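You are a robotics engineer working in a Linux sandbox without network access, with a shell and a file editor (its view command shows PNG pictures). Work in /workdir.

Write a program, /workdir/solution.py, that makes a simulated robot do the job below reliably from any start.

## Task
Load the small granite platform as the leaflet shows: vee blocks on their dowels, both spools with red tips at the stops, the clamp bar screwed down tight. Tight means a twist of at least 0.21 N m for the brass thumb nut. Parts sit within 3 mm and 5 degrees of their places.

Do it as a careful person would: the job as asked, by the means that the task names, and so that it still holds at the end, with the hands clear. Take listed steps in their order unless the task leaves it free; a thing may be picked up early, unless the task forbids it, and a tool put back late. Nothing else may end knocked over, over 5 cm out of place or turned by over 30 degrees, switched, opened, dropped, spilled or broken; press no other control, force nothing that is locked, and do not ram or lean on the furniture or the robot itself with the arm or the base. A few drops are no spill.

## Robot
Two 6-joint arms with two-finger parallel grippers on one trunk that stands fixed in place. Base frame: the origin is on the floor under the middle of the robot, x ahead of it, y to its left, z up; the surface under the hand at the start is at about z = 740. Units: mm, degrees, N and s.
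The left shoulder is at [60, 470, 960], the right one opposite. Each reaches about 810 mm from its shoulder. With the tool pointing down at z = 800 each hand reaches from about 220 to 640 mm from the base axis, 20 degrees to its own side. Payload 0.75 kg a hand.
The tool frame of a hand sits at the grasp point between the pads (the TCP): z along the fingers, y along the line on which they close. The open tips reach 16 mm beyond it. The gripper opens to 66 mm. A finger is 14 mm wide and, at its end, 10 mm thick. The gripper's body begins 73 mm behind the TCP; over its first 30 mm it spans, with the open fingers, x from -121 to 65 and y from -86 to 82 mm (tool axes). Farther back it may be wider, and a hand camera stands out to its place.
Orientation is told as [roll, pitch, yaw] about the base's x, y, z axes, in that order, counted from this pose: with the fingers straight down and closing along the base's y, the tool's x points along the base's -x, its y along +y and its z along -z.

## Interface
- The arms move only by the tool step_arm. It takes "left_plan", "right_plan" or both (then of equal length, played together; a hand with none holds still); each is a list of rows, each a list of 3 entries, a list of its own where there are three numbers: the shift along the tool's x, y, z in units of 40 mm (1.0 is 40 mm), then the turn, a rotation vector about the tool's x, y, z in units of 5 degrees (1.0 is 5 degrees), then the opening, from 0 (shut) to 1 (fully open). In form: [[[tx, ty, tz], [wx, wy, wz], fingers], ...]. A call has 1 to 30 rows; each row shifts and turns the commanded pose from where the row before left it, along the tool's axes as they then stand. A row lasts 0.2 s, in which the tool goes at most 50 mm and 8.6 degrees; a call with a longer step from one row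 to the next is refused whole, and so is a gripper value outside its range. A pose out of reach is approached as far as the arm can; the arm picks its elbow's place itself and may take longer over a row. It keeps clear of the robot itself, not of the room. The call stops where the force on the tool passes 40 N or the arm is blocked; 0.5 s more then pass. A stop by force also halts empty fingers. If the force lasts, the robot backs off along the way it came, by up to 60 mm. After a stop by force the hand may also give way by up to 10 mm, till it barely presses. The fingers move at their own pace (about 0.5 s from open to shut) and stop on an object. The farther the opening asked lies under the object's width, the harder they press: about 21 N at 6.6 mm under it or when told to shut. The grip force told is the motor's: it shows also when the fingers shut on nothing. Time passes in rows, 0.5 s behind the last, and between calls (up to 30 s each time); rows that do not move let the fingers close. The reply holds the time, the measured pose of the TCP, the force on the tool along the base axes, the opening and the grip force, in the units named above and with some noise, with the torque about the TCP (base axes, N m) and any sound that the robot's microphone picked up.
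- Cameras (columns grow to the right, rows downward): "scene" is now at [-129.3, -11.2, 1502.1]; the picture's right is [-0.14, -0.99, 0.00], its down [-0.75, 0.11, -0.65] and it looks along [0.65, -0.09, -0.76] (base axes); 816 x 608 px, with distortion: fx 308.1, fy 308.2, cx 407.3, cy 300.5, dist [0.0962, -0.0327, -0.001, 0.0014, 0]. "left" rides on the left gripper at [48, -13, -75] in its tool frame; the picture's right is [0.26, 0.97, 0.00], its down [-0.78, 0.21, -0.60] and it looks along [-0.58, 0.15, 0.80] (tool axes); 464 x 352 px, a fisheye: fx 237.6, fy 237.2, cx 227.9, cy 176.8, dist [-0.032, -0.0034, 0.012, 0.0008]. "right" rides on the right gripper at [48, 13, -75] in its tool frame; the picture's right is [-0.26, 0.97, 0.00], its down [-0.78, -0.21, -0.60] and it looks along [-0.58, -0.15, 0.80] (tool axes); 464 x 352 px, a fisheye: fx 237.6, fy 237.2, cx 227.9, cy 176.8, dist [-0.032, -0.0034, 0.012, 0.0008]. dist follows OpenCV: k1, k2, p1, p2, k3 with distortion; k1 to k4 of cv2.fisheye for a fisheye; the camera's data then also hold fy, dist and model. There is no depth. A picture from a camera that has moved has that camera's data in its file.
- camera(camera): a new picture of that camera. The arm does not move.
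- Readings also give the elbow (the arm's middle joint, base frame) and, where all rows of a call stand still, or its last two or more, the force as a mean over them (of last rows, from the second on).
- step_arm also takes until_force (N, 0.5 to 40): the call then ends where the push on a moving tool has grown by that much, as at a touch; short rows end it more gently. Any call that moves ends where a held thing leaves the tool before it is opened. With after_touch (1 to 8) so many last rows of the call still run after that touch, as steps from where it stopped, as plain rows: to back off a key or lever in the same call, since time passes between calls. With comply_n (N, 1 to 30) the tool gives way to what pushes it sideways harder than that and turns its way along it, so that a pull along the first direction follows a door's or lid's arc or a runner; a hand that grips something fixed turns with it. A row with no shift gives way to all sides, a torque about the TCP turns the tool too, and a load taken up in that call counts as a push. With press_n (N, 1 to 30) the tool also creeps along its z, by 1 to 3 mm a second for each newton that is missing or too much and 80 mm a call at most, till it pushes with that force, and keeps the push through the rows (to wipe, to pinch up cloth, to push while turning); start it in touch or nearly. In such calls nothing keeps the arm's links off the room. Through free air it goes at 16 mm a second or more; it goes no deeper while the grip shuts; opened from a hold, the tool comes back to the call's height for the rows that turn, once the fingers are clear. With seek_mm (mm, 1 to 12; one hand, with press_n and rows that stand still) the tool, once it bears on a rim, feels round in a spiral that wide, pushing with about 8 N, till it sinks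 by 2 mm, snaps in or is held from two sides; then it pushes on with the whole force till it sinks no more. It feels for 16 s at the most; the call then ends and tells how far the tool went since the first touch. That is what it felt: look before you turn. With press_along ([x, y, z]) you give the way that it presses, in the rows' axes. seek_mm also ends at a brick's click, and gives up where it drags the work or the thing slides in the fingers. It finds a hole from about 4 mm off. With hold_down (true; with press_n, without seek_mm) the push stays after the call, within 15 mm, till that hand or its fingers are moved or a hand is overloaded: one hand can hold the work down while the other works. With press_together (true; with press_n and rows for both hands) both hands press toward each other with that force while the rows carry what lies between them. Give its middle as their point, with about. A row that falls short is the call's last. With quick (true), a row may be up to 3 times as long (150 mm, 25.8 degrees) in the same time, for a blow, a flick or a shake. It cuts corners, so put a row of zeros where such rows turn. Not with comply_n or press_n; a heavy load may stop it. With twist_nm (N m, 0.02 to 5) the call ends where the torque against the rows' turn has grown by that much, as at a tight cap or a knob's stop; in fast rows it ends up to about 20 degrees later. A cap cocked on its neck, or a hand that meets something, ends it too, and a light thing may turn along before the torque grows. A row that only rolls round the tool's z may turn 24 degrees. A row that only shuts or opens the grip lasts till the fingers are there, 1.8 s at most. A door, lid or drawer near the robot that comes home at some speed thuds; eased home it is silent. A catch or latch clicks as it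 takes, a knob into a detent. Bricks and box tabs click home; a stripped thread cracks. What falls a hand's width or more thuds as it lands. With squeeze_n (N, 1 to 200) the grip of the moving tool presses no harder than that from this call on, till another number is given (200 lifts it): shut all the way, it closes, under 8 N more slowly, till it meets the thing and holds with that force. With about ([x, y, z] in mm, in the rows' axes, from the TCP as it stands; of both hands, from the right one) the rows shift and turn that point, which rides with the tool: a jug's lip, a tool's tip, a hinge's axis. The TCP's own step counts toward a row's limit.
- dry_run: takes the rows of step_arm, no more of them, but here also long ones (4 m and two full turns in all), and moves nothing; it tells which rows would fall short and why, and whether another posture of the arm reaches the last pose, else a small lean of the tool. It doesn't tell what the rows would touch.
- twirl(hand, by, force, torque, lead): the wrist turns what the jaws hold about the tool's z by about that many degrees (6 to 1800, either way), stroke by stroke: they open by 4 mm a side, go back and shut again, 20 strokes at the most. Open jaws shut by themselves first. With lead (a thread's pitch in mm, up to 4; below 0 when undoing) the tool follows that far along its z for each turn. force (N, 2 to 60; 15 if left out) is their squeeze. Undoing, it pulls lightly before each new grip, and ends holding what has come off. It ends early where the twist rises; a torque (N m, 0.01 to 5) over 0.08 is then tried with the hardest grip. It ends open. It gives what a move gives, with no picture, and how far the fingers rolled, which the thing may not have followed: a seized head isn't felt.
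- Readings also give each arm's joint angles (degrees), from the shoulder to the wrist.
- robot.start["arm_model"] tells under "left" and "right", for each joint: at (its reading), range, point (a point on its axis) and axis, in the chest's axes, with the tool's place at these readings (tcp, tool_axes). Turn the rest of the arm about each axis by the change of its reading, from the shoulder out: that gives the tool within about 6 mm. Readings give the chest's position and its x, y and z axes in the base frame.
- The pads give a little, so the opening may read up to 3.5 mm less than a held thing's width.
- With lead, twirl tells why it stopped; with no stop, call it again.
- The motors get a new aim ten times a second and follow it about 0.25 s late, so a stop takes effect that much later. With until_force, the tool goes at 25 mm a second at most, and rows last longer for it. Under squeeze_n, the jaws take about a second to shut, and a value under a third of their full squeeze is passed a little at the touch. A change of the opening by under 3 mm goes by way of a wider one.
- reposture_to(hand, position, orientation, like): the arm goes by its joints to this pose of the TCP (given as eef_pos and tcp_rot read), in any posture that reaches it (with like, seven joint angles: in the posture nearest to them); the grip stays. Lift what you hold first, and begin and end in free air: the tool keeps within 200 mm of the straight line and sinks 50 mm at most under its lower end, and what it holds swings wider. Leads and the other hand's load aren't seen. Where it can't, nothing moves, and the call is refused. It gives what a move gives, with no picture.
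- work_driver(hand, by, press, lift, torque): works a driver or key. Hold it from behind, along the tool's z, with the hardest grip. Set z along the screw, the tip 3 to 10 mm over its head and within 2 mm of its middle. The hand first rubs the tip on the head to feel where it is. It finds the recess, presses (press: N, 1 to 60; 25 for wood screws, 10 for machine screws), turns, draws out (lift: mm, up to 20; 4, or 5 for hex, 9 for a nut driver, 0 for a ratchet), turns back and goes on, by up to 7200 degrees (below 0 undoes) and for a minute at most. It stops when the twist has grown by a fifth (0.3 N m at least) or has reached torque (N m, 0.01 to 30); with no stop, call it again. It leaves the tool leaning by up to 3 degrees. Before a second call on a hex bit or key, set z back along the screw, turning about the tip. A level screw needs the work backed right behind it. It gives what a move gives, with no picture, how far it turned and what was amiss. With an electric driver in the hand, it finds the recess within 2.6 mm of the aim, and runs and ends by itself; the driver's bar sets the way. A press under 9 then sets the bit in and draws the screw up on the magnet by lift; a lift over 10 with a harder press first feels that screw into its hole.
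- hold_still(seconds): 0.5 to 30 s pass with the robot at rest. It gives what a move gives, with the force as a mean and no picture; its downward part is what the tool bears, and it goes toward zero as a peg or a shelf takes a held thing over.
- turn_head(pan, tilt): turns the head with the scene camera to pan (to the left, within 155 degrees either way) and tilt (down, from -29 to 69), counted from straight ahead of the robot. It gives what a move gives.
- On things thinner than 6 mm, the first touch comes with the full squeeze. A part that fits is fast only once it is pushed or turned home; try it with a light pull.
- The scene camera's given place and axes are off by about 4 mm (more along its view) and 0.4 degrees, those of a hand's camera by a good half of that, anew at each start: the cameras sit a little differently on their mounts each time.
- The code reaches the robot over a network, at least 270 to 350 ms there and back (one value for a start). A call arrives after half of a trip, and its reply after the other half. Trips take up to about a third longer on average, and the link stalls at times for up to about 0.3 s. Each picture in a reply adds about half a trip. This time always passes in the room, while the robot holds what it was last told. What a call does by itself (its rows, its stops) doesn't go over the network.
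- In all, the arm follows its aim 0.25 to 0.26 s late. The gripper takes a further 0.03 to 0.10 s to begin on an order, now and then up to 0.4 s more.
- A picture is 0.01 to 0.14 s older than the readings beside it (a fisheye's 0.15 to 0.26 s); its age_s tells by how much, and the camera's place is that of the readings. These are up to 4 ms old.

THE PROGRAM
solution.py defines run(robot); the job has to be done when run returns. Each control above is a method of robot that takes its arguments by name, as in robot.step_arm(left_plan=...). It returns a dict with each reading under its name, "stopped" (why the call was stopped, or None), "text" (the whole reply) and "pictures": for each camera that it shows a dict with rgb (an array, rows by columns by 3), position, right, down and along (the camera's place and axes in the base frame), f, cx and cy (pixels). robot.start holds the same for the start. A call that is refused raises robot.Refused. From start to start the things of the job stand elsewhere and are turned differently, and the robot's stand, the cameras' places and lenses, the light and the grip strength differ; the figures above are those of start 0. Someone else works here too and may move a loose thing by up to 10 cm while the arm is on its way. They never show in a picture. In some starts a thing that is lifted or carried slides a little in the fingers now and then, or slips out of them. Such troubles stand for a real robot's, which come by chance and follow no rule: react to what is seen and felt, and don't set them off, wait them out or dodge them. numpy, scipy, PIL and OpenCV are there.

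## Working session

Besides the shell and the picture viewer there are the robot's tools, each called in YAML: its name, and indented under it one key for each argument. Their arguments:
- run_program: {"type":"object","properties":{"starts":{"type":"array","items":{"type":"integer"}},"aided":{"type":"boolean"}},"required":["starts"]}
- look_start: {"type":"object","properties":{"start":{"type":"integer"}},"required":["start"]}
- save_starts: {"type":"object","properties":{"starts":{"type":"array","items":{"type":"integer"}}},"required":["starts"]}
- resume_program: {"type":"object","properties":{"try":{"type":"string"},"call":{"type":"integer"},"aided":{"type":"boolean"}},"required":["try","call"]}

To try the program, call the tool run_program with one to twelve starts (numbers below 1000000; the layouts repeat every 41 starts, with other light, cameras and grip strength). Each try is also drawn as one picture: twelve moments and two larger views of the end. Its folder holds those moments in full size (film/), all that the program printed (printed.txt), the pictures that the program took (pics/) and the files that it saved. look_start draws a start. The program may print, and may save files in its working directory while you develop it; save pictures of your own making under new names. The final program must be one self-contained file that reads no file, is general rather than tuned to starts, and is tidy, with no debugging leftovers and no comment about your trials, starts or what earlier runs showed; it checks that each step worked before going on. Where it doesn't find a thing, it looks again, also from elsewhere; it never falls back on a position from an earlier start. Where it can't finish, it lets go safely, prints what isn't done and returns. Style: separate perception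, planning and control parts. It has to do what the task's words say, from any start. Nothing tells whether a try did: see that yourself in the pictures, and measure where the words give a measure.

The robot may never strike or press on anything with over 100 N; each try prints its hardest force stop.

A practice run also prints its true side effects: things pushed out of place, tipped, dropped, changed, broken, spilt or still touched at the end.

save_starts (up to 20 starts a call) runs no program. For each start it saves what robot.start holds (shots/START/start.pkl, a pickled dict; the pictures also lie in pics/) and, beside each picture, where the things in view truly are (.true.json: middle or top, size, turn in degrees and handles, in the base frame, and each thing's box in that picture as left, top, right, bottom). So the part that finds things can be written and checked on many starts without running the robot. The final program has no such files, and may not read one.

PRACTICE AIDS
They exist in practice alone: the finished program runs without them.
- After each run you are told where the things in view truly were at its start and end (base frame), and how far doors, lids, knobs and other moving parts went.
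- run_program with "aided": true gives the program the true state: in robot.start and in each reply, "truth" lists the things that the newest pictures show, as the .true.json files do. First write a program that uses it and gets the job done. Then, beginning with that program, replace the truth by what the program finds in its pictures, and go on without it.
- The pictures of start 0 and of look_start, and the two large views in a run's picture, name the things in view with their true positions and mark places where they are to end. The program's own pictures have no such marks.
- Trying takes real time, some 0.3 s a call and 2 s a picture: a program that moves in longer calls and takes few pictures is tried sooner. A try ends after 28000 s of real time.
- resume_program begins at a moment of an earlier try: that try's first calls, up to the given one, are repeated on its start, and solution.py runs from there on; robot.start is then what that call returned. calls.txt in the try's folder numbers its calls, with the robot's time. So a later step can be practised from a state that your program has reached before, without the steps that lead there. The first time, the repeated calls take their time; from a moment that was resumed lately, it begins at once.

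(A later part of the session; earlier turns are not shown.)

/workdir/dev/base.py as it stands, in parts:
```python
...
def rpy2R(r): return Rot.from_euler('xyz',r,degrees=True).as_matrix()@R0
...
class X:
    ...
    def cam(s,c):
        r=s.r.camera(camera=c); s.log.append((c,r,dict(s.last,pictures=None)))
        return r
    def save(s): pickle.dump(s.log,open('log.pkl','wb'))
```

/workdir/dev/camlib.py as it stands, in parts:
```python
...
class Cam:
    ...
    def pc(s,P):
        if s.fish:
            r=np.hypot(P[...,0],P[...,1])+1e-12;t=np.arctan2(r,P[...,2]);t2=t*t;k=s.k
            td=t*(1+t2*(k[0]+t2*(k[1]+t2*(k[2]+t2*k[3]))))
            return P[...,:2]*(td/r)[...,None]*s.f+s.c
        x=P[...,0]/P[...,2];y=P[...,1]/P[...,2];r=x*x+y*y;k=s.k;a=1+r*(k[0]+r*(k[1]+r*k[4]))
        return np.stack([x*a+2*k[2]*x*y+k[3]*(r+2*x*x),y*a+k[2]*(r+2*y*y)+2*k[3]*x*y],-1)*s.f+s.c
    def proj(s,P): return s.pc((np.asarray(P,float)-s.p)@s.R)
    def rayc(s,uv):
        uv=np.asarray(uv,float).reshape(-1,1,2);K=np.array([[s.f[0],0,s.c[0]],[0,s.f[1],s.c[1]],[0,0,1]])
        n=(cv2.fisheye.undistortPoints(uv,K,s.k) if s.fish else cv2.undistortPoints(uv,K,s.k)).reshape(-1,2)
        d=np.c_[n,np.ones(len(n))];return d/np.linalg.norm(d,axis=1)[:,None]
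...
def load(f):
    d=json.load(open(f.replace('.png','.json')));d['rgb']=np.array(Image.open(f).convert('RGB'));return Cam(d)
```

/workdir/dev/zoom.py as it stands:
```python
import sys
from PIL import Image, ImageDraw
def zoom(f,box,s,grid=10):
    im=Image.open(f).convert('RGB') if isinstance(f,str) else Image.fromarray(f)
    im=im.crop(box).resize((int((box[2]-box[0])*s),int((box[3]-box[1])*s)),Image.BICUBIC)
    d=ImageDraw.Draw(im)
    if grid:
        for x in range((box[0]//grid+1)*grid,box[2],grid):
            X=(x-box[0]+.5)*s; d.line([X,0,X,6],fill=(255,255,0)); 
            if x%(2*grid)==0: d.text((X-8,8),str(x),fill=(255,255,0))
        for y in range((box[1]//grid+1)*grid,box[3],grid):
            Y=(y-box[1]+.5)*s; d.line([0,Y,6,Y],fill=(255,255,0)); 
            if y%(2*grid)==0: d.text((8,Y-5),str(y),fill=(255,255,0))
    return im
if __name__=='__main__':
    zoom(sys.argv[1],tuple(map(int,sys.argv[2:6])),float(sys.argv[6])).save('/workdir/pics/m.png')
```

View /workdir/pics/m.png

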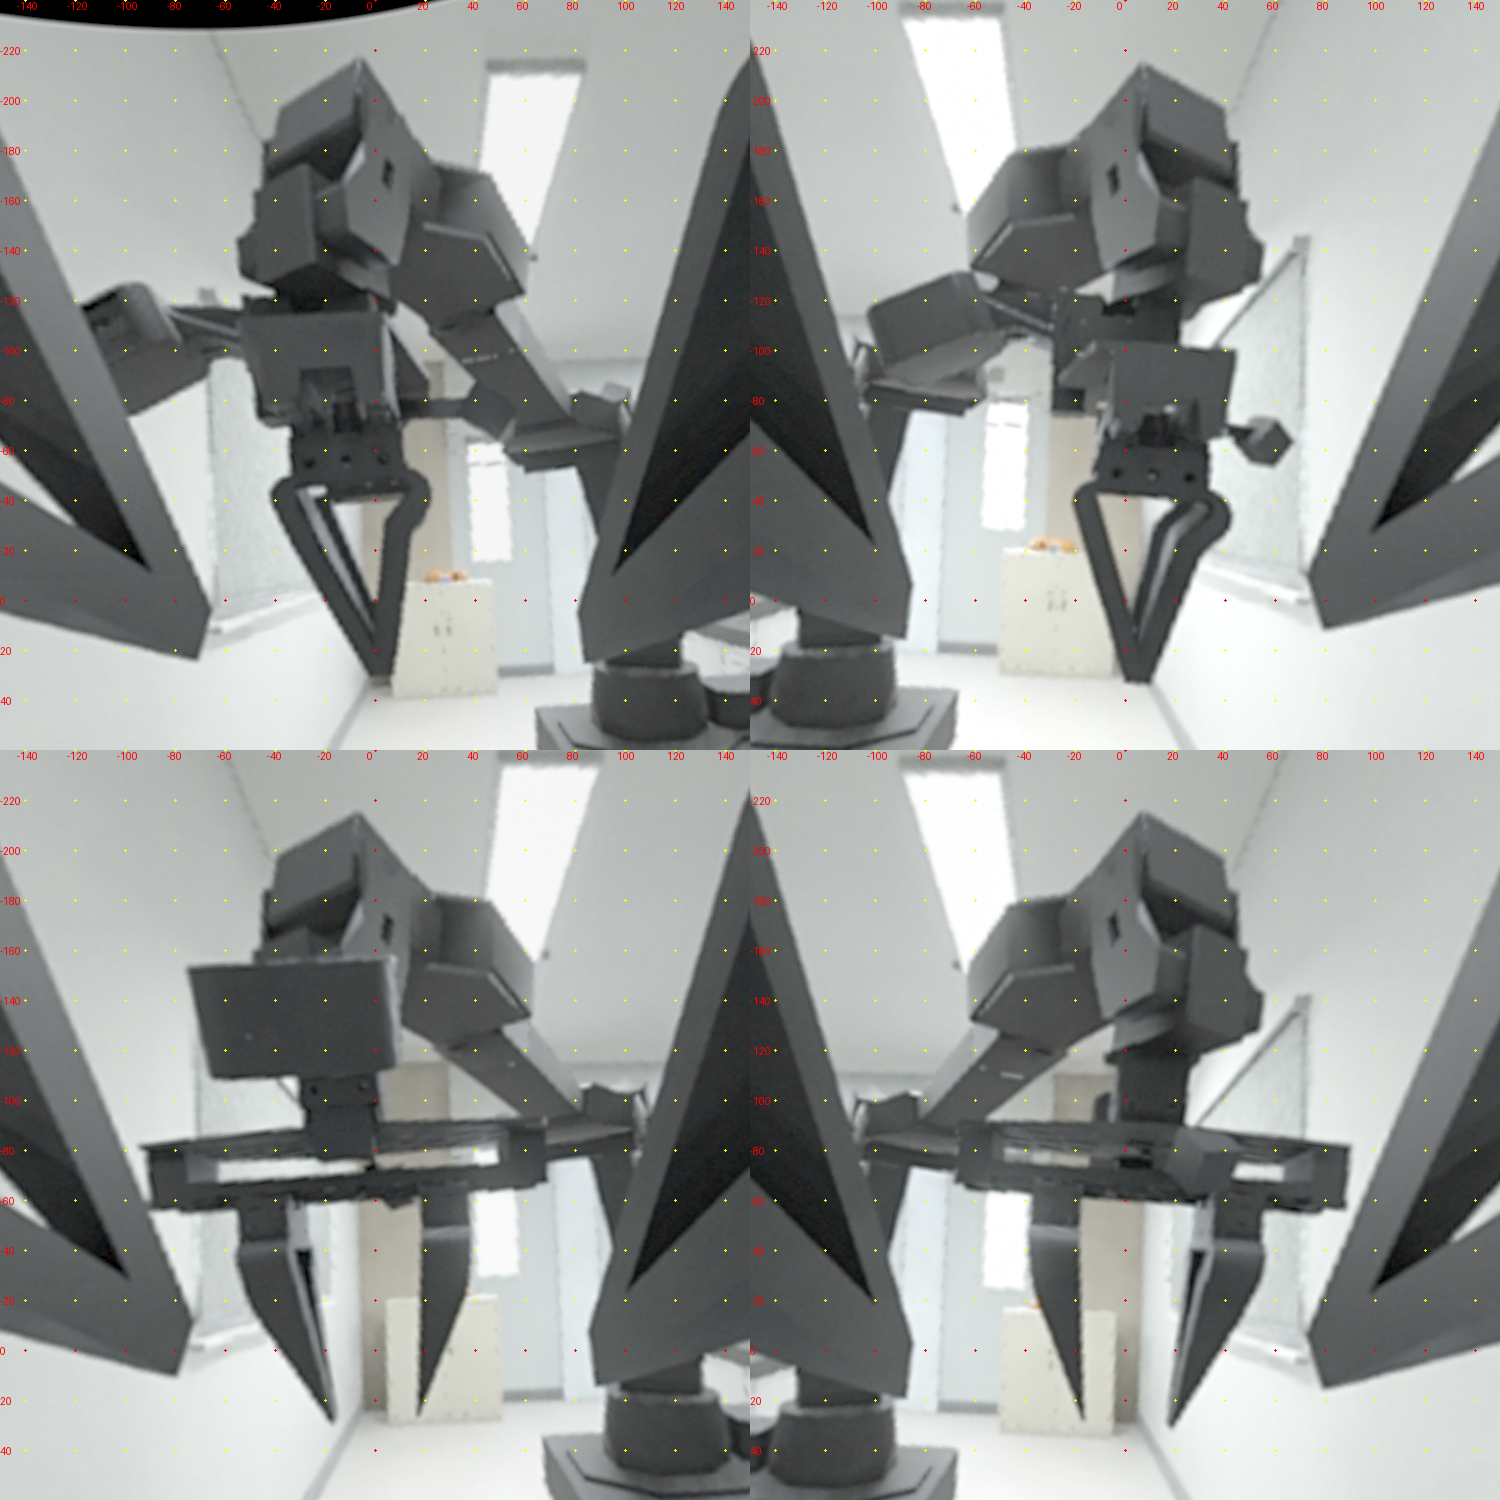

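```bash
cd /workdir; cat > dev/eng.py <<'EOF'
import numpy as np, cv2
from scipy.spatial import ConvexHull
from scipy.spatial.transform import Rotation as Rot
from scipy.ndimage import map_coordinates
def frame(R=None,p=(0,0,0)):
    T=np.eye(4)
    if R is not None:T[:3,:3]=R
    T[:3,3]=p;return T
def twist(v): return frame(Rot.from_rotvec(v[3:]).as_matrix(),v[:3])
def app(T,P): return np.asarray(P)@T[:3,:3].T+T[:3,3]
inv=np.linalg.inv
class Solid:
    def __init__(s,V,paint):
        s.V=np.array(V,float);s.paint=paint
        h=ConvexHull(s.V)
        _,first,fid=np.unique(h.equations.round(5)+0.0,axis=0,return_index=True,return_inverse=True)
        s.planes=h.equations[first];E=[]
        for i,(tri,nb) in enumerate(zip(h.simplices,h.neighbors)):
            for k in range(3):
                if fid[i]<fid[nb[k]]: E.append((tri[(k+1)%3],tri[(k+2)%3],fid[i],fid[nb[k]]))
        s.E=np.array(E)
def boxv(x0,x1,y0,y1,z0,z1): return [(x,y,z) for x in(x0,x1) for y in (y0,y1) for z in (z0,z1)]
def cylv(x,y,r,z0,z1,n=20,r1=None):
    a=np.arange(n)*2*np.pi/n;r1=r if r1 is None else r1
    return np.r_[np.c_[x+r*np.cos(a),y+r*np.sin(a),0*a+z0],np.c_[x+r1*np.cos(a),y+r1*np.sin(a),0*a+z1]]
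def cast(bodies,D):
    """bodies: [(solids, T_cam_from_body)], D: rays from the camera centre. returns depth and paint"""
    depth=np.full(len(D),np.inf);paint=np.full(len(D),'none',dtype='U8')
    for solids,T in bodies:
        o=inv(T)[:3,3];d=D@T[:3,:3]
        for s in solids:
            c=s.V.mean(0)-o;r2=((s.V-s.V.mean(0))**2).sum(1).max()
            k=np.nonzero(c@c-(d@c)**2<=r2)[0]
            if not len(k):continue
            den=d[k]@s.planes[:,:3].T;num=-(s.planes[:,:3]@o+s.planes[:,3])
            t=num/np.where(np.abs(den)<1e-12,1e-12,den)
            near=np.where(den<0,t,-np.inf).max(1);far=np.where(den>=0,t,np.inf).min(1)
            hit=(near<=far)&(near>0)&(near<depth[k]);depth[k[hit]]=near[hit];paint[k[hit]]=s.paint
    return depth,paint
def samples(cam,bodies,which,step=4.):
    solids,T=bodies[which];o=inv(T)[:3,3];rows=[]
    for si,s in enumerate(solids):
        front=s.planes[:,:3]@o+s.planes[:,3]>0
        E=s.E[front[s.E[:,2]]!=front[s.E[:,3]]]
        if not len(E):continue
        a,b=s.V[E[:,0]],s.V[E[:,1]]
        L=np.linalg.norm(cam.pc(app(T,a))-cam.pc(app(T,b)),axis=1)
        for e,l in zip(E,L):
            n=int(np.clip(l/step+.75,0,80))
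            for t in (np.arange(n)+.5)/max(n,1): rows.append((si,e[0],e[1],t))
    rows=np.array(rows);si,i0,i1=rows[:,:3].T.astype(int);t=rows[:,3:]
    A=np.array([solids[a].V[b] for a,b in zip(si,i0)]);B=np.array([solids[a].V[b] for a,b in zip(si,i1)]);C=np.array([s.V.mean(0) for s in solids])[si]
    P=A+(B-A)*t;Pc=app(T,P);Tc=(B-A)@T[:3,:3].T
    N=np.cross(Pc,Tc);N/=np.linalg.norm(N,axis=1)[:,None];N*=-np.sign((N*app(T,C)).sum(1))[:,None]
    dist=np.linalg.norm(Pc,axis=1);D=Pc/dist[:,None]
    uv=cam.pc(Pc);tan=cam.pc(Pc+Tc*1e-3)-uv;tan/=np.linalg.norm(tan,axis=1)[:,None];n=tan[:,::-1]*[1,-1];n*=np.sign(((cam.pc(D+N*1e-3)-uv)*n).sum(1))[:,None]
    H,W=cam.rgb.shape[:2]
    ok=(D[:,2]>.3)&(uv[:,0]>4)&(uv[:,0]<W-5)&(uv[:,1]>4)&(uv[:,1]<H-5)
    if cam.fish: ok&=np.hypot(*(uv-cam.c).T)<228
    px=1/cam.f[0]
    def at(k):
        d=D+N*px*k;return cast(bodies,d/np.linalg.norm(d,axis=1)[:,None])
    d0,p0=at(.05);d1,p1=at(2.);d2,p2=at(-1.5)
    own=np.array([s.paint for s in solids])[si]
    ok&=(d0>dist-.7)&(p0==p1)&(p2==own)&(p0!=own)
    return dict(P=P[ok],uv=uv[ok],n=n[ok],own=own[ok],out=p0[ok],key=rows[ok])
def channels(rgb):
    f=rgb.astype('f4');s=f.sum(2)+30;r,g,b=f[...,0],f[...,1],f[...,2]
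    return {'lum':f.mean(2),'blue':(b-r)/s*400,'warm':(r-b)/s*400,'red':(r-g)/s*400}
def measure(ch,S,rule,reach):
    off=np.full(len(S['uv']),np.nan);st=np.zeros(len(off));k=np.arange(-reach-1.5,reach+1.6,.5)
    for pair in set(zip(S['own'],S['out'])):
        r=rule(*pair)
        if r is None:continue
        m=(S['own']==pair[0])&(S['out']==pair[1]);n=S['n'][m];tn=n[:,::-1]*[1,-1]
        q=S['uv'][m][:,None,None]+n[:,None,None]*k[None,:,None,None]+tn[:,None,None]*np.array([-1,0,1.])[None,None,:,None]
        pr=map_coordinates(ch[r[0]],[q[...,1],q[...,0]],order=1,mode='nearest').mean(2)
        g=(pr[:,:-4]-pr[:,4:]);g=g*r[1] if r[1] else np.abs(g);kk=k[2:-2]
        i=(g[:,1:-1]*(1-.5*(kk[1:-1]/reach)**2)).argmax(1)+1;j=np.arange(len(i))
        for _ in range(2): i=np.clip(i+(g[j,i+1]>g[j,i])*1-(g[j,i-1]>g[j,i])*1,1,len(kk)-2)
        a,b,c=g[j,i-1],g[j,i],g[j,i+1];good=(b>=a)&(b>=c)&(b>r[2])
        off[m]=np.where(good,kk[i]+.25*(a-c)/np.minimum(a-2*b+c,-1e-6),np.nan);st[m]=b
    return off,st
def draw(cam,S,off=None,s=3,box=None):
    im=cv2.resize((255*(cam.rgb/255.)**.7).astype('u1'),None,fx=s,fy=s,interpolation=cv2.INTER_CUBIC)
    for i,u in enumerate(S['uv']):
        c=(0,255,0) if off is None or np.isfinite(off[i]) else (255,0,255)
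        cv2.circle(im,tuple((((u+.5)*s-.5)*16).astype(int)),16,c,-1,cv2.LINE_AA,4)
        if off is not None and np.isfinite(off[i]): cv2.line(im,tuple(((u+.5)*s).astype(int)),tuple(((u+off[i]*S['n'][i]+.5)*s).astype(int)),(255,0,0))
    if box: im=im[box[1]*s:box[3]*s,box[0]*s:box[2]*s]
    return im
EOF
cat > dev/fing.py <<'EOF'
import sys;sys.path.insert(0,'dev')
from camlib import *
from eng import *
from base import rpy2R
from zoom import zoom
L=pickle.load(open('runs/005_start0/log.pkl','rb'))
V=[(Cam(r['pictures']['right']),l) for c,r,l in L if c=='right'][:5]
ims=[]
for c,l in V:
    p=np.array(l['right_eef_pos']);R=rpy2R(l['right_tcp_rot']);print(l['right_opening'],((c.p-p)@R).round(1),(R.T@c.R).round(4).tolist())
for i in (0,1,2,4):
    ims.append(np.array(zoom((255*(V[i][0].rgb/255.)**.5).astype('u1'),(0,80,464,352),2,20)))
Image.fromarray(np.vstack([np.hstack(ims[:2]),np.hstack(ims[2:])])).save('pics/m.png')
EOF
python3 dev/fing.py
```

```text
66.0 [ 47.1  12.4 -74. ] [[-0.257, -0.7765, -0.5753], [0.9664, -0.2057, -0.154], [0.0013, -0.5956, 0.8033]]
50.0 [ 47.3  12.2 -74. ] [[-0.2566, -0.7768, -0.5751], [0.9665, -0.206, -0.153], [0.0004, -0.5951, 0.8037]]
32.8 [ 47.2  12.3 -73.9] [[-0.2557, -0.7773, -0.5749], [0.9668, -0.2047, -0.1532], [0.0014, -0.5949, 0.8038]]
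16.9 [ 47.2  12.3 -74.1] [[-0.2559, -0.7774, -0.5746], [0.9667, -0.2051, -0.1531], [0.0012, -0.5946, 0.804]]
0.0 [ 47.2  12.6 -73.8] [[-0.256, -0.7767, -0.5754], [0.9667, -0.2053, -0.153], [0.0007, -0.5954, 0.8034]]
```

View /workdir/pics/m.png

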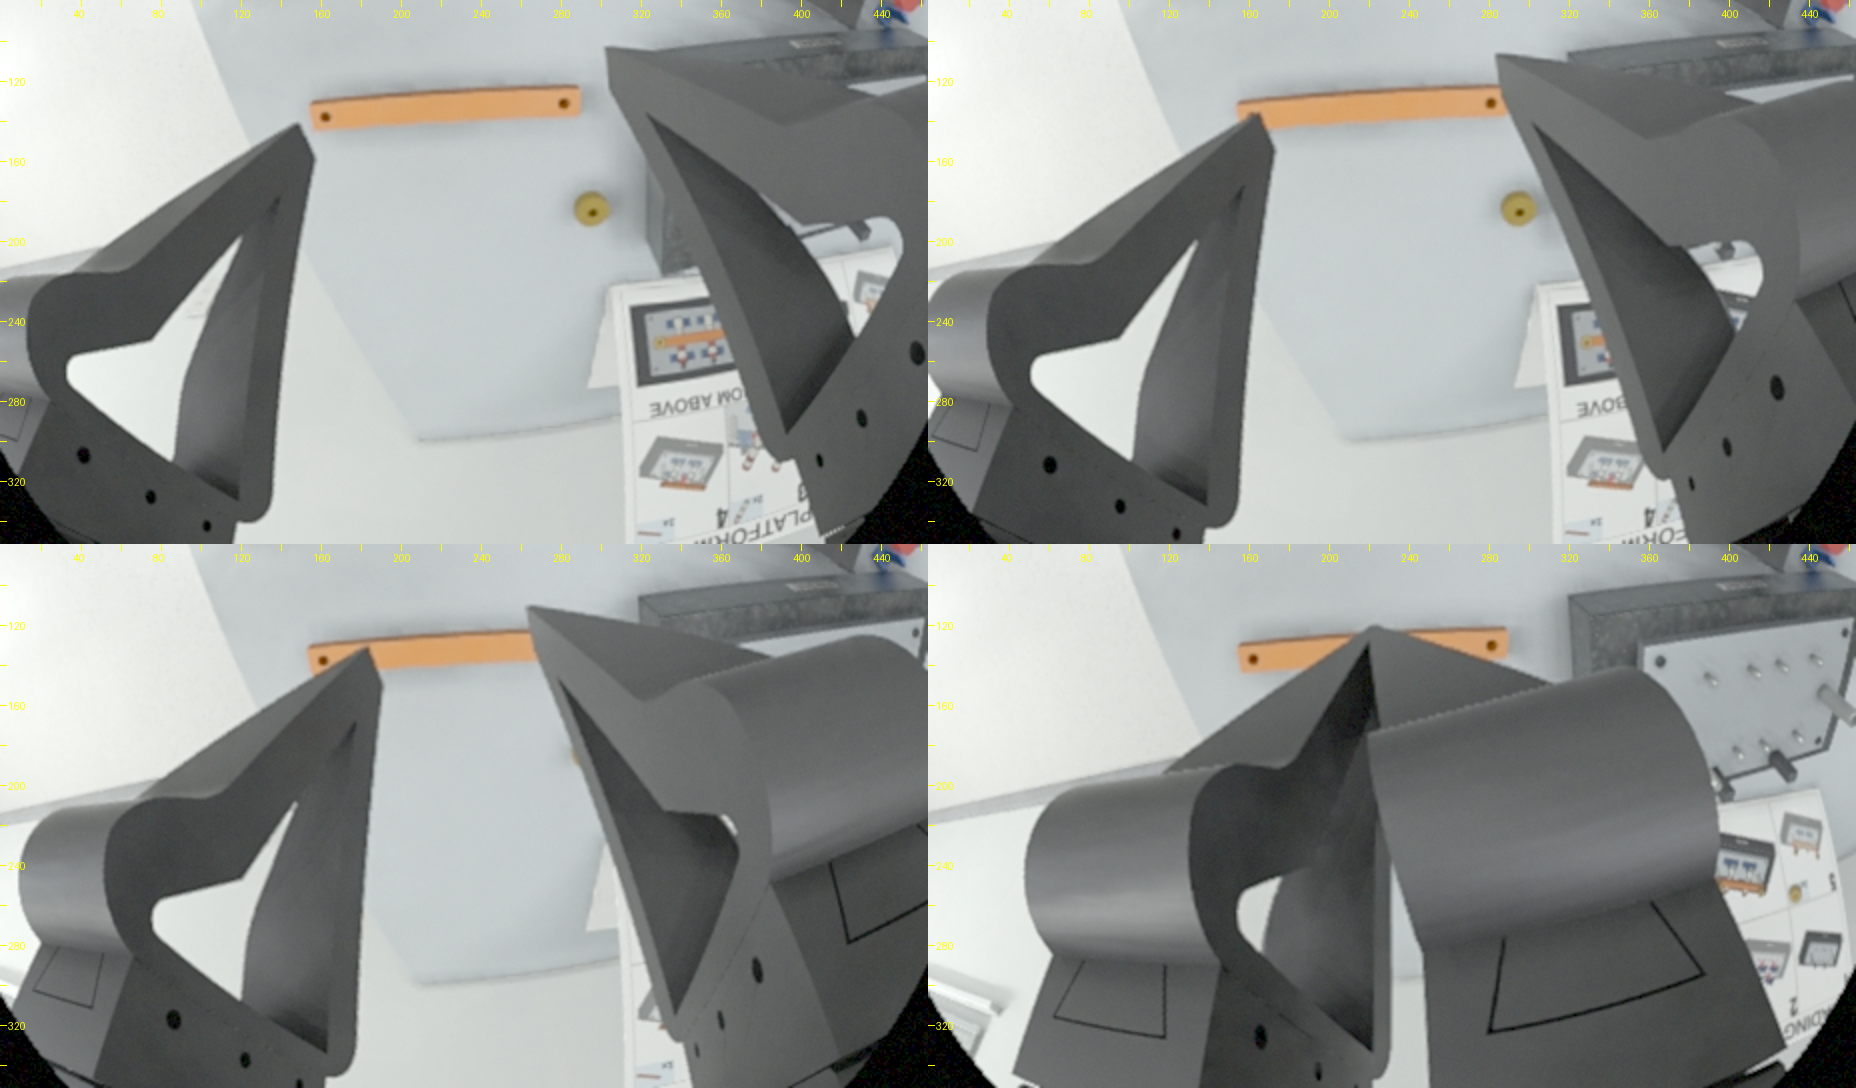

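```bash
cd /workdir; cat >> dev/fing.py <<'EOF'
from scipy.optimize import least_squares
c,l=V[0];p=np.array(l['right_eef_pos']);R=rpy2R(l['right_tcp_rot']);c.p=(c.p-p)@R;c.R=R.T@c.R
obs={'A':[(1,66,303,103),(1,50,284,107),(1,32.8,263.5,110.5),(-1,66,149,142),(-1,50,164,136.5),(-1,32.8,184,131.5),(-1,0,222,121)],
'B':[(1,66,304.5,124),(1,50,287,129),(1,32.8,266.5,134),(-1,66,157.5,159),(-1,50,173.5,155),(-1,32.8,191.5,151.5)],
'C':[(-1,66,136,332),(-1,50,155,336),(-1,32.8,178,337),(-1,0,231,340)],
'kink':[(-1,66,64,215),(-1,50,82,212),(-1,32.8,109,206.5),(-1,0,177.5,192.5),(1,66,392,142),(1,50,360,149),(1,32.8,322,158)],
'mi':[(-1,66,24,280),(-1,50,41,282.5),(-1,32.8,66.5,287),(-1,0,147,289.5),(1,0,248,282),(1,32.8,385,249),(1,50,434,229)],
'mo':[(-1,50,3,280),(-1,32.8,29,281.5),(-1,0,63,285.5),(1,0,392,247)],
'h1':[(-1,66,42,307.5),(-1,50,61,312.5),(-1,32.8,87,318),(-1,0,166,326),(1,66,458,256),(1,50,424.5,274),(1,32.8,378.5,293)],
'h2':[(-1,66,75.5,328),(-1,50,96,333),(-1,32.8,123,338),(-1,0,195.5,343.5),(1,66,430.5,289),(1,50,399.5,303),(1,32.8,360.5,318)],
'bulge':[(-1,66,20,224),(-1,50,37,221),(-1,32.8,62,216),(-1,0,142,200),(1,0,220,175),(1,32.8,352,149),(1,50,405,137)]}
for k,o in obs.items():
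    o=np.array(o)
    f=lambda v:(c.proj(np.c_[0*o[:,0]+v[0],o[:,0]*(v[1]+o[:,1]/2)+(v[3] if len(set(o[:,0]))>1 else 0),0*o[:,0]+v[2]])+.5-o[:,2:]).ravel()
    r=least_squares(f,[0,0,-20,0]);print(k,r.x.round(1),np.abs(r.fun).max().round(1))
EOF
python3 dev/fing.py | tail -9
```

```text
A [12.   0.2 13.6  0.5] 0.9
B [ 2.1 -0.  13.9  0.3] 1.3
C [-21.3   5.2 -56.    0. ] 2.9
kink [ 22.6   5.3 -40.3   0.9] 2.7
mi [ 23.4   6.6 -61.3   1.7] 2.0
mo [ 22.6  24.7 -61.2   1.5] 5.8
h1 [ 15.8   7.1 -63.9   1.4] 2.2
h2 [  4.3   6.9 -63.8   1.3] 1.8
bulge [ 31.3   5.5 -51.9   1.6] 4.4
```

```bash
cd /workdir; cat > dev/mod.py <<'EOF'
from eng import *
from camlib import *
from base import rpy2R
from scipy.optimize import least_squares
G=dict(gx=90,gy=150,gt=-12,gb=-57,px=70,py=115,sx=60,sy=105,sr=4,sh=2,dx=38,dy1=16,dy2=60,dr=3,dh=10,py_=88,pr=8,ph=48,tr=4,th=70,bx0=50,bx1=62,by=38,bw=6,bh=40)
def platv(g):
    V=[(boxv(-g['gx'],g['gx'],-g['gy'],g['gy'],g['gb'],g['gt']),'granite'),(boxv(-g['px'],g['px'],-g['py'],g['py'],g['gt'],0),'plate')]
    for b in (-1,1):
        for a in (-1,1):
            V.append((cylv(a*g['sx'],b*g['sy'],g['sr'],0,g['sh'],12),'screw'))
            for y in (g['dy1'],g['dy2']): V.append((cylv(a*g['dx'],b*y,g['dr'],0,g['dh'],12),'dowel'))
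        V.append((cylv(0,b*g['py_'],g['pr'],0,g['ph']),'post'));V.append((cylv(0,b*g['py_'],g['tr'],g['ph'],g['th']),'stud'))
        V.append((boxv(g['bx0'],g['bx1'],b*g['by']-g['bw'],b*g['by']+g['bw'],0,g['bh']),'stop'))
    V.append((boxv(-400,105,-500,500,g['gb']-10,g['gb']),'table'))
    return V
F=dict(xa=8.4,xb=-1.5,zt=15.4,tt=1.0,sl=.09,xk=19,zk=-38.6,yk=22,xc=-26,zc=-53,bx=19.5,bz=-50.5,br=8.7,yo=24.7)
def fingv(f,op,m=0):
    V=[]
    yi=lambda z:(f['zt']-z)*f['sl']
    xe=f['xb']+(f['xc']-f['xb'])*(f['zk']-f['zt'])/(f['zc']-f['zt'])
    tip=[(x,y,f['zt']+m) for x in (f['xa']+m,f['xb']-m) for y in (-m,f['tt']+m)]+[(x,y,f['zk']) for x in (f['xk']+m,xe-m) for y in (yi(f['zk'])-m,f['yk']+m)]
    a=np.radians(np.arange(-90,61,15));pts=[(f['bx']+(f['br']+m)*np.cos(t),f['bz']+(f['br']+m)*np.sin(t)) for t in a]+[(f['xk']+m,f['zk']),(xe-m,f['zk']),(f['xc']-m,f['zc']),(f['xc']+3-m,-59.5)]
    base=[(x,y,z) for x,z in pts for y in (yi(z)-m,f['yo']+m)]
    mount=boxv(-20-m,20+m,7-m,f['yo']+m,-76,-59.5)
    for s in (-1,1):
        for v in (tip,base,mount): V.append(((np.array(v)+[0,op/2,0])*[1,s,1],'finger'))
    return V
mk=lambda V:[Solid(v,p) for v,p in V]
def prule(a,b):
    if b=='finger':return None
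    if a=='plate' and b=='granite':return('lum',1,12)
    if a in('screw','stop') and b in('plate','table'):return('lum',-1,12)
    if a=='granite' and b=='table':return('lum',-1,12)
    if a in('post','dowel','stud') and b=='plate':return('lum',0,10)
    if a in('post','stud') and b=='granite':return('lum',1,12)
def views(run,name):
    out=[]
    for c,r,l in pickle.load(open(f'/workdir/runs/{run}/log.pkl','rb')):
        if c!=name:continue
        cam=Cam(r['pictures'][c]);cam.l=l
        if c!='scene':
            cam.tool=frame(rpy2R(l[c+'_tcp_rot']),l[c+'_eef_pos']);cam.op=l[c+'_opening'];cam.q=np.array(l[c+'_joint angles'])
        cam.T=frame(cam.R,cam.p);cam.ch=channels(cam.rgb);out.append(cam)
    return out
def fit1(cam,bodies,rule,reaches=(8,5,3,2),which=0):
    bodies=list(bodies)
    for reach in reaches:
        S=samples(cam,bodies,which);off,st=measure(cam.ch,S,rule,reach);k=np.isfinite(off)
        T=bodies[which][1];tg=S['uv'][k]+S['n'][k]*off[k,None]
        f=lambda v:np.r_[((cam.pc(app(T@twist(v),S['P'][k]))-tg)*S['n'][k]).sum(1),v*[.01,.01,.01,1,1,1]]
        r=least_squares(f,np.zeros(6),loss='cauchy',f_scale=reach/4,x_scale=[1,1,1,.01,.01,.01])
        bodies[which]=(bodies[which][0],T@twist(r.x))
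    return bodies[which][1],S,off,r.fun[:-6]
EOF
cat > dev/ba.py <<'EOF'
import sys;sys.path.insert(0,'dev')
from mod import *
V=views('004_start0','right')[:12]+views('003_start0','right')[-3:]+views('005_start0','right')[-1:]
W=frame(None,(502,-39,797));plat=mk(platv(G))
rng=np.random.default_rng(0)
def coarse(cam,T0,mount):
    t=np.linspace(-1,1,16)
    def rect(a,b,z):return np.r_[np.c_[0*t-a,t*b,0*t+z],np.c_[0*t+a,t*b,0*t+z],np.c_[t*a,0*t-b,0*t+z],np.c_[t*a,0*t+b,0*t+z]]
    P=np.r_[rect(65,110,0),rect(79,126,-12)];sg=np.r_[np.ones(64),-np.ones(64)]
    g=cam.ch['lum'];g=np.clip((g-75)/25,-1,1)
    u=np.stack(np.meshgrid(np.arange(0,464,2.),np.arange(0,352,2.)),-1).reshape(-1,2)
    m=np.isfinite(cast([(mk(fingv(F,cam.op,1.5)),mount)],cam.rayc(u))[0])|(np.hypot(*(u-cam.c).T)>230)
    g=cv2.GaussianBlur(np.where(cv2.resize(m.reshape(176,232).astype('u1'),(464,352))>0,0,g).astype('f4'),(0,0),2)
    Pt=app(inv(mount)@T0,P);mu=np.zeros(6);C=np.diag(np.r_[[6.]*3,[.05]*3]**2)
    for it in range(12):
        X=rng.multivariate_normal(mu,C,1500);Q=np.einsum('nij,kj->nki',Rot.from_rotvec(X[:,3:]).as_matrix(),Pt)+X[:,None,:3]
        uv=cam.pc(app(mount,Q));sc=(map_coordinates(g,[uv[...,1],uv[...,0]],order=1)*sg).mean(1)
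        E=X[np.argsort(-sc)[:100]];mu=E.mean(0);C=np.cov(E.T)*1.3
    return mount@twist(mu)@inv(mount)@T0,mu,sc.max()
ims=[];Ts=[]
for cam in V:
    mount=inv(cam.T)@cam.tool@frame(None,(3.6,.5,-1.7));cam.mount=mount
    T,mu,sc=coarse(cam,inv(cam.T)@W,mount)
    T,S,off,res=fit1(cam,[(plat,T),(mk(fingv(F,cam.op,1.5)),mount)],prule,(6,4))
    print(mu[:3].round(1),np.degrees(mu[3:]).round(1),round(sc,2),len(res),np.median(np.abs(res)).round(2))
    ims.append(draw(cam,S,off,2));Ts.append(T)
pickle.dump(Ts,open('dev/ba0.pkl','wb'))
Image.fromarray(np.vstack([np.hstack([ims[i] for i in (1,5)]),np.hstack([ims[i] for i in (6,11)])])).save('pics/m.png')
EOF
time python3 dev/ba.py
```

```text
[  8.1 -18.6   4.6] [-7.3 -3.   0.5] 0.54 400 0.66
[ 11.9  -1.  -10.9] [-2.8 -2.   1.9] 0.48 442 0.76
[-34.  -35.6  56.2] [-20.9  14.    2.6] 0.38 97 0.11
[ 3.4  1.8 15.3] [ 4.5 -2.6  1. ] 0.36 271 0.34
[ 12.7 -25.2   6.4] [-6.7 -5.   1.4] 0.31 105 0.2
[-34.7   1.   19.6] [ 3.7 37.7 11.9] 0.44 137 0.23
[-10.1   5.2  15.8] [5.3 6.9 2.8] 0.46 162 0.39
[17.6 19.9  7.7] [15.2 -3.9  2.3] 0.19 84 1.09
[14.3 -8.1 12.9] [-14.    1.3   3.7] 0.22 171 0.44
[ -4.3 -20.3 -19.7] [-8.3 -0.1 -0.9] 0.38 111 0.6
[-0.5 32.   8.7] [14.2 -1.2  4.7] 0.4 161 0.4
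[-16.2  -2.  -13. ] [-7.1  6.3  6.3] 0.44 100 1.11
[18.1 -3.8 -9.7] [-3.7 -3.7  1.2] 0.53 410 0.75
[ 22.2 -10.2  -3.4] [-5.6 -7.3 -1.4] 0.38 310 0.7
[12.9  2.1 -5.3] [-3.2 -7.9  0.4] 0.36 365 0.93
[-31.    4.   12.8] [2.6 3.  3.5] 0.42 124 0.32
real	0m28.447s
user	0m29.219s
sys	0m0.756s
```

View /workdir/pics/m.png

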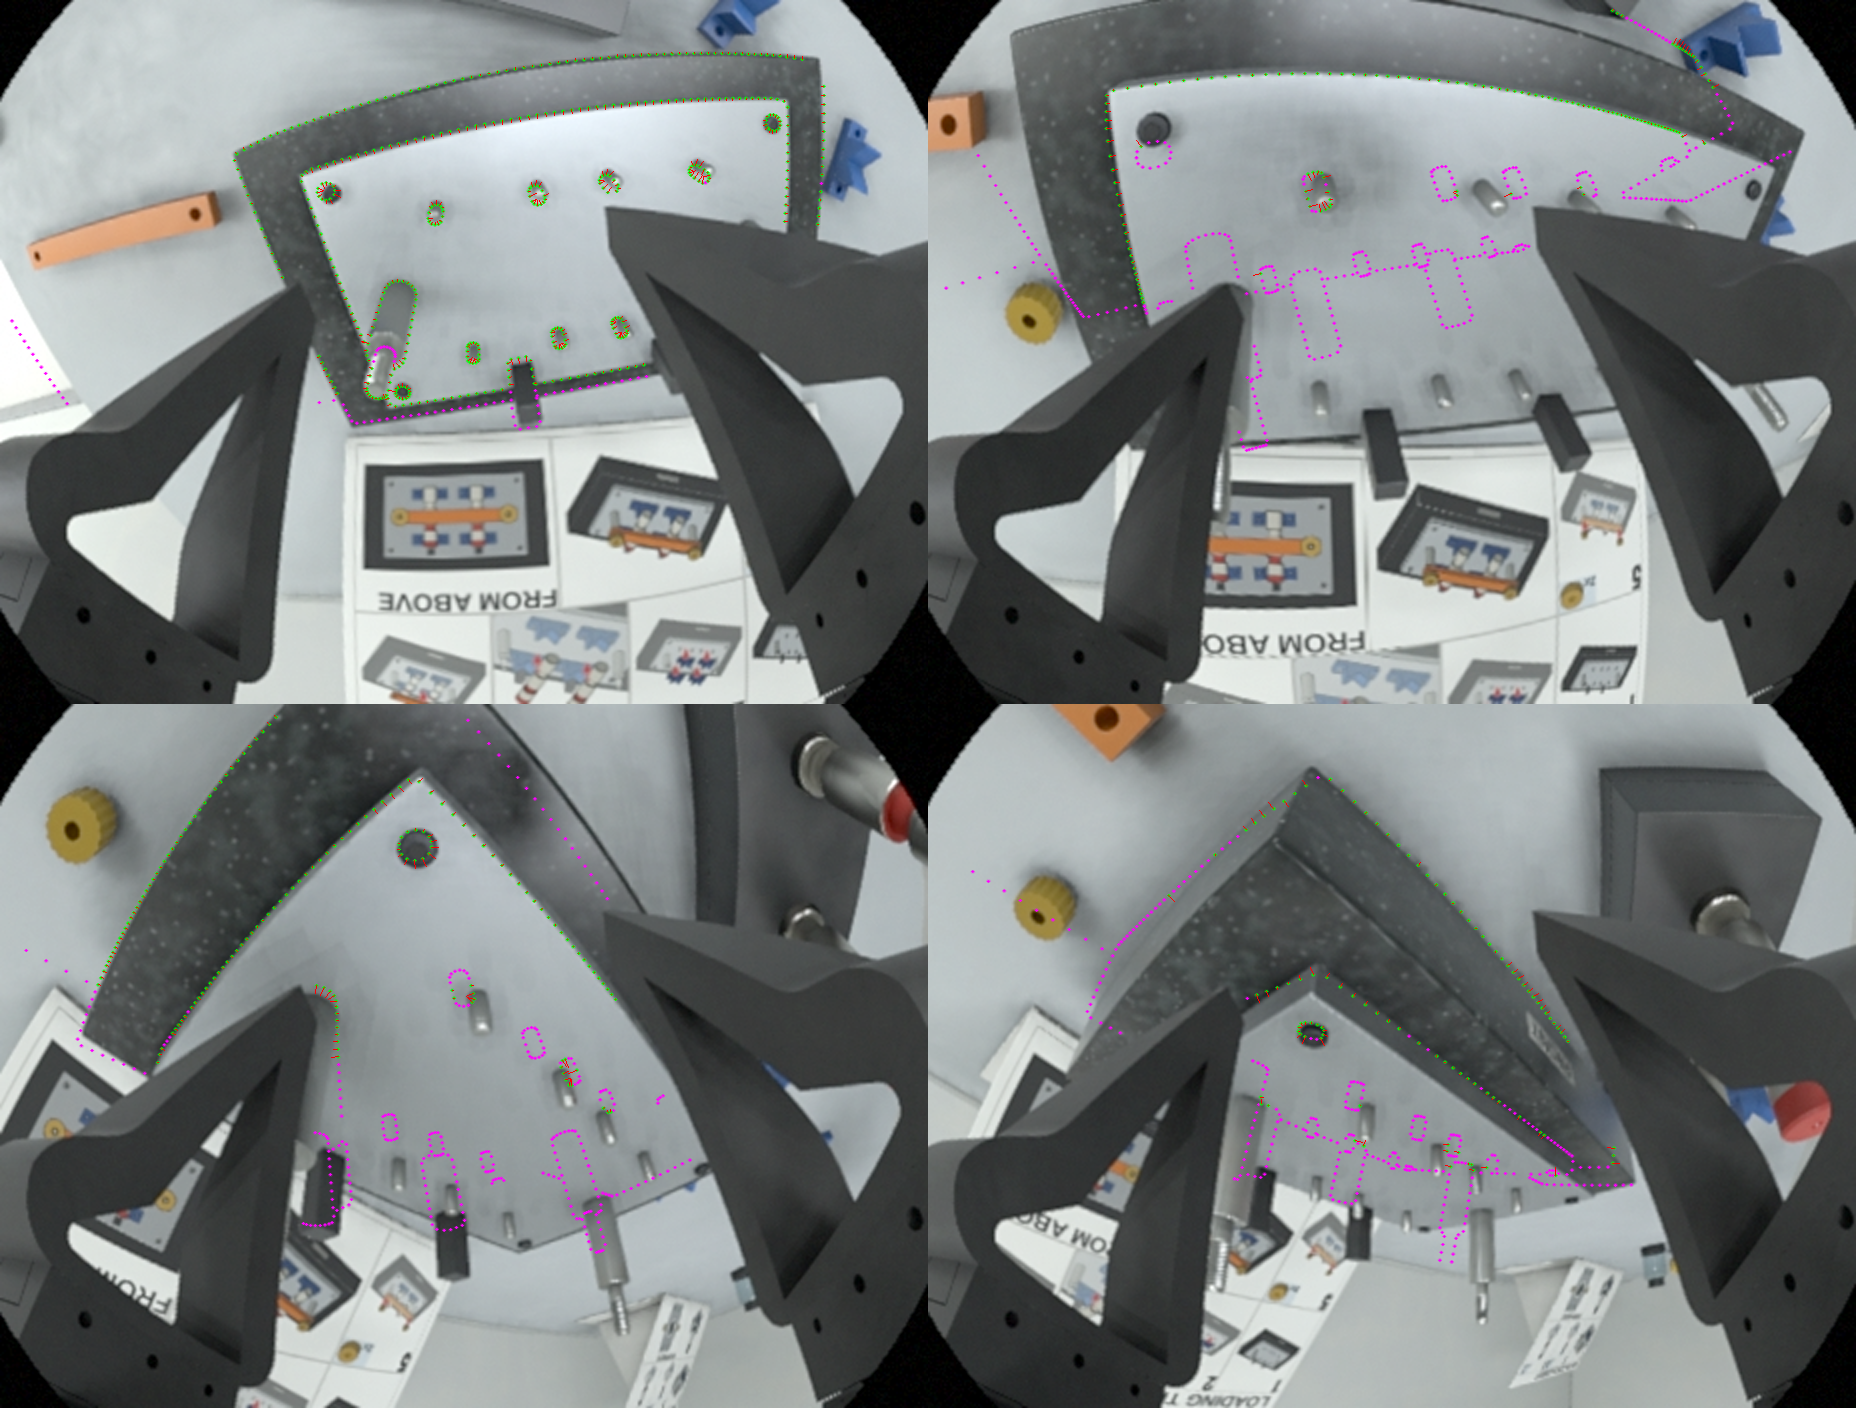

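```bash
cd /workdir; cat > dev/kin.py <<'EOF'
from eng import *
SIDE={'left':-1,'right':1}
def rz(a): c,s=np.cos(a),np.sin(a);return np.array([[c,-s,0],[s,c,0],[0,0,1.]])
def ry(a): c,s=np.cos(a),np.sin(a);return np.array([[c,0,s],[0,1.,0],[-s,0,c]])
def q6(h,q): return np.radians(np.array(q)[[0,1,3,4,5,6]])*[SIDE[h],1,1,SIDE[h],1,SIDE[h]]
def chain(h,q,L=199.7):
    p0=np.array([60,-470*SIDE[h],960.]);R1=rz(q[0]);R2=R1@ry(q[1]);p1=p0+R2@[60,0,300];R3=R2@ry(q[2]);p2=p1+R3@[0,0,300]
    R4=R3@rz(q[3]);R5=R4@ry(q[4]);R6=R5@rz(q[5])
    return frame(R6,p2+R6[:,2]*L),np.array([p0,p0,p1,p2,p2,p2]),np.array([R1[:,2],R1[:,1],R1[:,1],R3[:,2],R4[:,1],R6[:,2]])
fk=lambda h,q:chain(h,q)[0]
def grav(h,q):
    T,P,A=chain(h,q);z=T[:3,2]
    ms=[(.8,(P[1]+P[2]*2)/3,2),(.32,(P[2]*2+P[3])/3,3),(.41,P[3]+(P[2]-P[3])*.15,4),(.12,P[3]+z*45,5),(.75,app(T,[-25,0,-100]),6)]
    t=np.zeros(6)
    for m,c,n in ms: t[:n]+=(np.cross(c-P[:n],[0,0,-9.81e-3*m])*A[:n]).sum(1)
    return t
EOF
cat > dev/ba.py <<'EOF'
import sys;sys.path.insert(0,'dev')
from mod import *
from kin import *
V=views('004_start0','right')[:12]+views('003_start0','right')[-3:]+views('005_start0','right')[-1:]
for c in V[::3]:
    D=inv(fk('right',q6('right',c.q)))@c.tool;print(D[:3,3].round(1),np.degrees(Rot.from_matrix(D[:3,:3]).as_rotvec()).round(2))
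Ts=pickle.load(open('dev/ba0.pkl','rb'));plat=mk(platv(G))
M0=inv(V[0].T)@V[0].tool@frame(None,(3.6,.5,-1.7))
good=[0,1,12,13,14]
def pred(x,c):
    q=q6('right',c.q);return M0@twist(x[6:12])@inv(fk('right',q+x[:6]+x[16:22]*grav('right',q)))@frame(rz(x[15]),x[12:15]+[502,-39,797])
def lg(D): return np.r_[D[:3,3],Rot.from_matrix(D[:3,:3]).as_rotvec()*150]
x=np.zeros(22)
def refit():
    global x
    f=lambda x:np.concatenate([lg(inv(Ts[i])@pred(x,V[i])) for i in good]+[x/np.r_[[.04]*6,[1.5]*3,[.005]*3,[4,4,3,.005],[.001,.005,.005,.03,.03,.03]]])
    r=least_squares(f,x,loss='soft_l1',x_scale='jac');x=r.x;return r
refit()
for i in [3,4,15,2,5,6,7,8,9,10,11]:
    cam=V[i];T,S,off,res=fit1(cam,[(plat,pred(x,cam)),(mk(fingv(F,cam.op,1.5)),M0)],prule,(12,8,5,3))
    print(i,lg(inv(T)@pred(x,cam)).round(1),len(res),np.median(np.abs(res)).round(2));Ts[i]=T;good.append(i);r=refit()
print(np.degrees(x[:6]).round(2),x[6:9].round(1),np.degrees(x[9:12]).round(2),x[12:16].round(3),np.degrees(x[16:]).round(2))
# geometry
keys=[k for k in G if k not in('gy',)];g=dict(G)
for it,reach in enumerate((5,4,3,2,2)):
    plat=mk(platv(g));obs=[];ims=[]
    for i,cam in enumerate(V):
        S=samples(cam,[(plat,Ts[i]),(mk(fingv(F,cam.op,1.5)),M0)],0,3);off,st=measure(cam.ch,S,prule,reach);k=np.isfinite(off)
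        base=np.cumsum([0]+[len(s.V) for s in plat]);key=S['key'][k];si=key[:,0].astype(int)
        obs.append((base[si]+key[:,1].astype(int),base[si]+key[:,2].astype(int),key[:,3:],S['uv'][k]+S['n'][k]*off[k,None],S['n'][k]));ims.append(draw(cam,S,off,2))
    def f(v):
        gg=dict(g);gg.update({k:g[k]+d for k,d in zip(keys,v)});A=np.concatenate([a for a,_ in platv(gg)]);out=[v[:len(keys)]*.05]
        for i,(a,b,t,tg,n) in enumerate(obs):
            out.append(((V[i].pc(app(Ts[i]@twist(v[len(keys)+6*i:][:6]*[1,1,1,.01,.01,.01]),A[a]*(1-t)+A[b]*t))-tg)*n).sum(1))
        return np.concatenate(out)
    r=least_squares(f,np.zeros(len(keys)+6*len(V)),loss='cauchy',f_scale=reach/5,max_nfev=8)
    g.update({k:g[k]+d for k,d in zip(keys,r.x)});Ts=[T@twist(r.x[len(keys)+6*i:][:6]*[1,1,1,.01,.01,.01]) for i,T in enumerate(Ts)]
    print(np.median(np.abs(r.fun)).round(3),{k:round(float(v),1) for k,v in g.items()} if it>2 else '')
r=refit();print(r.fun[:96].reshape(-1,6).round(1));print(np.degrees(x[:6]).round(2),x[6:9].round(1),np.degrees(x[9:12]).round(2),x[12:16].round(3),np.degrees(x[16:]).round(2))
pickle.dump((Ts,g),open('dev/ba1.pkl','wb'))
Image.fromarray(np.vstack([np.hstack([ims[i] for i in (9,5)]),np.hstack([ims[i] for i in (6,11)])])).save('pics/m.png')
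EOF
time python3 dev/ba.py
```

```text
[ 0.3 -0.  -0. ] [-0.09 -0.06  0.09]
[ 0.3 -0.4  0.2] [0.06 0.02 0.14]
[-0.2  0.3 -0.6] [-0.05 -0.14  0.01]
[-0.6  0.1 -0.8] [ 0.   -0.07  0.09]
[-0.1 -0.2 -0.2] [-0.04 -0.04  0.08]
[-0.2 -0.2 -0.3] [-0.08 -0.17  0.06]
3 [-7.2 -2.3  1.5 -1.4  1.6 -1.2] 348 0.26
4 [ 2.  -4.3 -5.7 -0.2  0.7 -1.2] 280 0.34
15 [  3.1  -5.9 -12.3  -6.7  -9.7   5.3] 179 0.66
2 [ 0.9 -1.8  0.5  1.3  0.7 -0.1] 313 0.36
5 [ -2.9  -3.8  -3.8  -1.1 -11.7  -1.1] 282 0.44
6 [1.6 0.6 0.4 0.8 2.3 0.3] 282 0.29
7 [ 2.4 -0.5 -0.4 -1.8 -1.4 -2.3] 274 0.67
8 [ 3.3 -1.3 -1.8  1.3 -0.7  1.5] 329 0.56
9 [ 1.6 -0.9 -0.1  4.4 -2.   1.9] 317 0.7
10 [ 1.8 -3.1  0.5  1.5 -1.9  0.2] 299 0.28
11 [ -1.5  -7.8   5.9 -11.9 -23.8  -4.8] 169 0.73
[-1.12  2.39  1.59  0.54  1.39 -2.63] [-1.2  0.1  0.2] [-0.25  0.26  0.03] [-2.881 -1.643  2.014 -0.   ] [ 0.   -0.1  -0.67  0.4  -0.85 -0.04]
0.217 
0.198 
0.182 
0.155 {'gx': 90.2, 'gy': 150.0, 'gt': -12.6, 'gb': -61.6, 'px': 67.7, 'py': 115.5, 'sx': 56.3, 'sy': 103.7, 'sr': 4.3, 'sh': 2.4, 'dx': 38.2, 'dy1': 16.1, 'dy2': 60.4, 'dr': 3.0, 'dh': 9.6, 'py_': 88.6, 'pr': 8.0, 'ph': 46.7, 'tr': 4.0, 'th': 71.4, 'bx0': 52.5, 'bx1': 63.2, 'by': 38.3, 'bw': 5.7, 'bh': 42.5}
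0.154 {'gx': 90.2, 'gy': 150.0, 'gt': -12.6, 'gb': -61.7, 'px': 67.7, 'py': 115.5, 'sx': 56.3, 'sy': 103.7, 'sr': 4.3, 'sh': 2.4, 'dx': 38.2, 'dy1': 16.1, 'dy2': 60.4, 'dr': 3.0, 'dh': 9.8, 'py_': 88.6, 'pr': 8.0, 'ph': 46.7, 'tr': 4.0, 'th': 71.4, 'bx0': 52.5, 'bx1': 63.2, 'by': 38.3, 'bw': 5.7, 'bh': 42.5}
[[ -0.    0.1  -0.1   0.5  -0.4   0. ]
 [  0.4  -0.    1.4   0.2  -0.9  -0. ]
 [ -0.2   1.    3.1   1.2   0.3   0. ]
 [  1.   -0.5   0.4   0.3  -0.1   0. ]
 [ -6.2  -6.2  -6.   -1.8   2.2   0.1]
 [ -5.2   1.9   7.8  -0.1   6.2  -0.4]
 [ -0.2  -0.3  -0.9   0.8   0.7   0.1]
 [  3.4  -1.1  -9.2  -7.2  -6.    2. ]
 [  0.8   0.4  -0.2   0.7   0.3   0.8]
 [ -1.   -0.1  -0.5   0.1  -0.4  -0.7]
 [  0.5   1.2  -0.3   0.7   0.7   1.6]
 [ -0.3   0.3  -1.2  -0.3  -0.    0.2]
 [  0.7   0.5   0.2  -0.1  -0.1   0.1]
 [  0.3   0.9   0.1  -0.5   0.   -1. ]
 [  0.7  -0.7   0.1   0.4  -0.8   0.3]
 [ -3.   -5.7   3.2 -10.7 -13.5  -2.2]]
[-0.8   1.02  3.14  0.86  1.31 -2.22] [-1.1 -0.   0. ] [-0.02  0.2   0.02] [-8.052e+00  9.200e-02  1.890e-01 -3.000e-03] [ 0.    0.04 -0.92  0.1  -0.84 -0.05]
real	1m10.964s
user	1m19.615s
sys	0m0.504s
```

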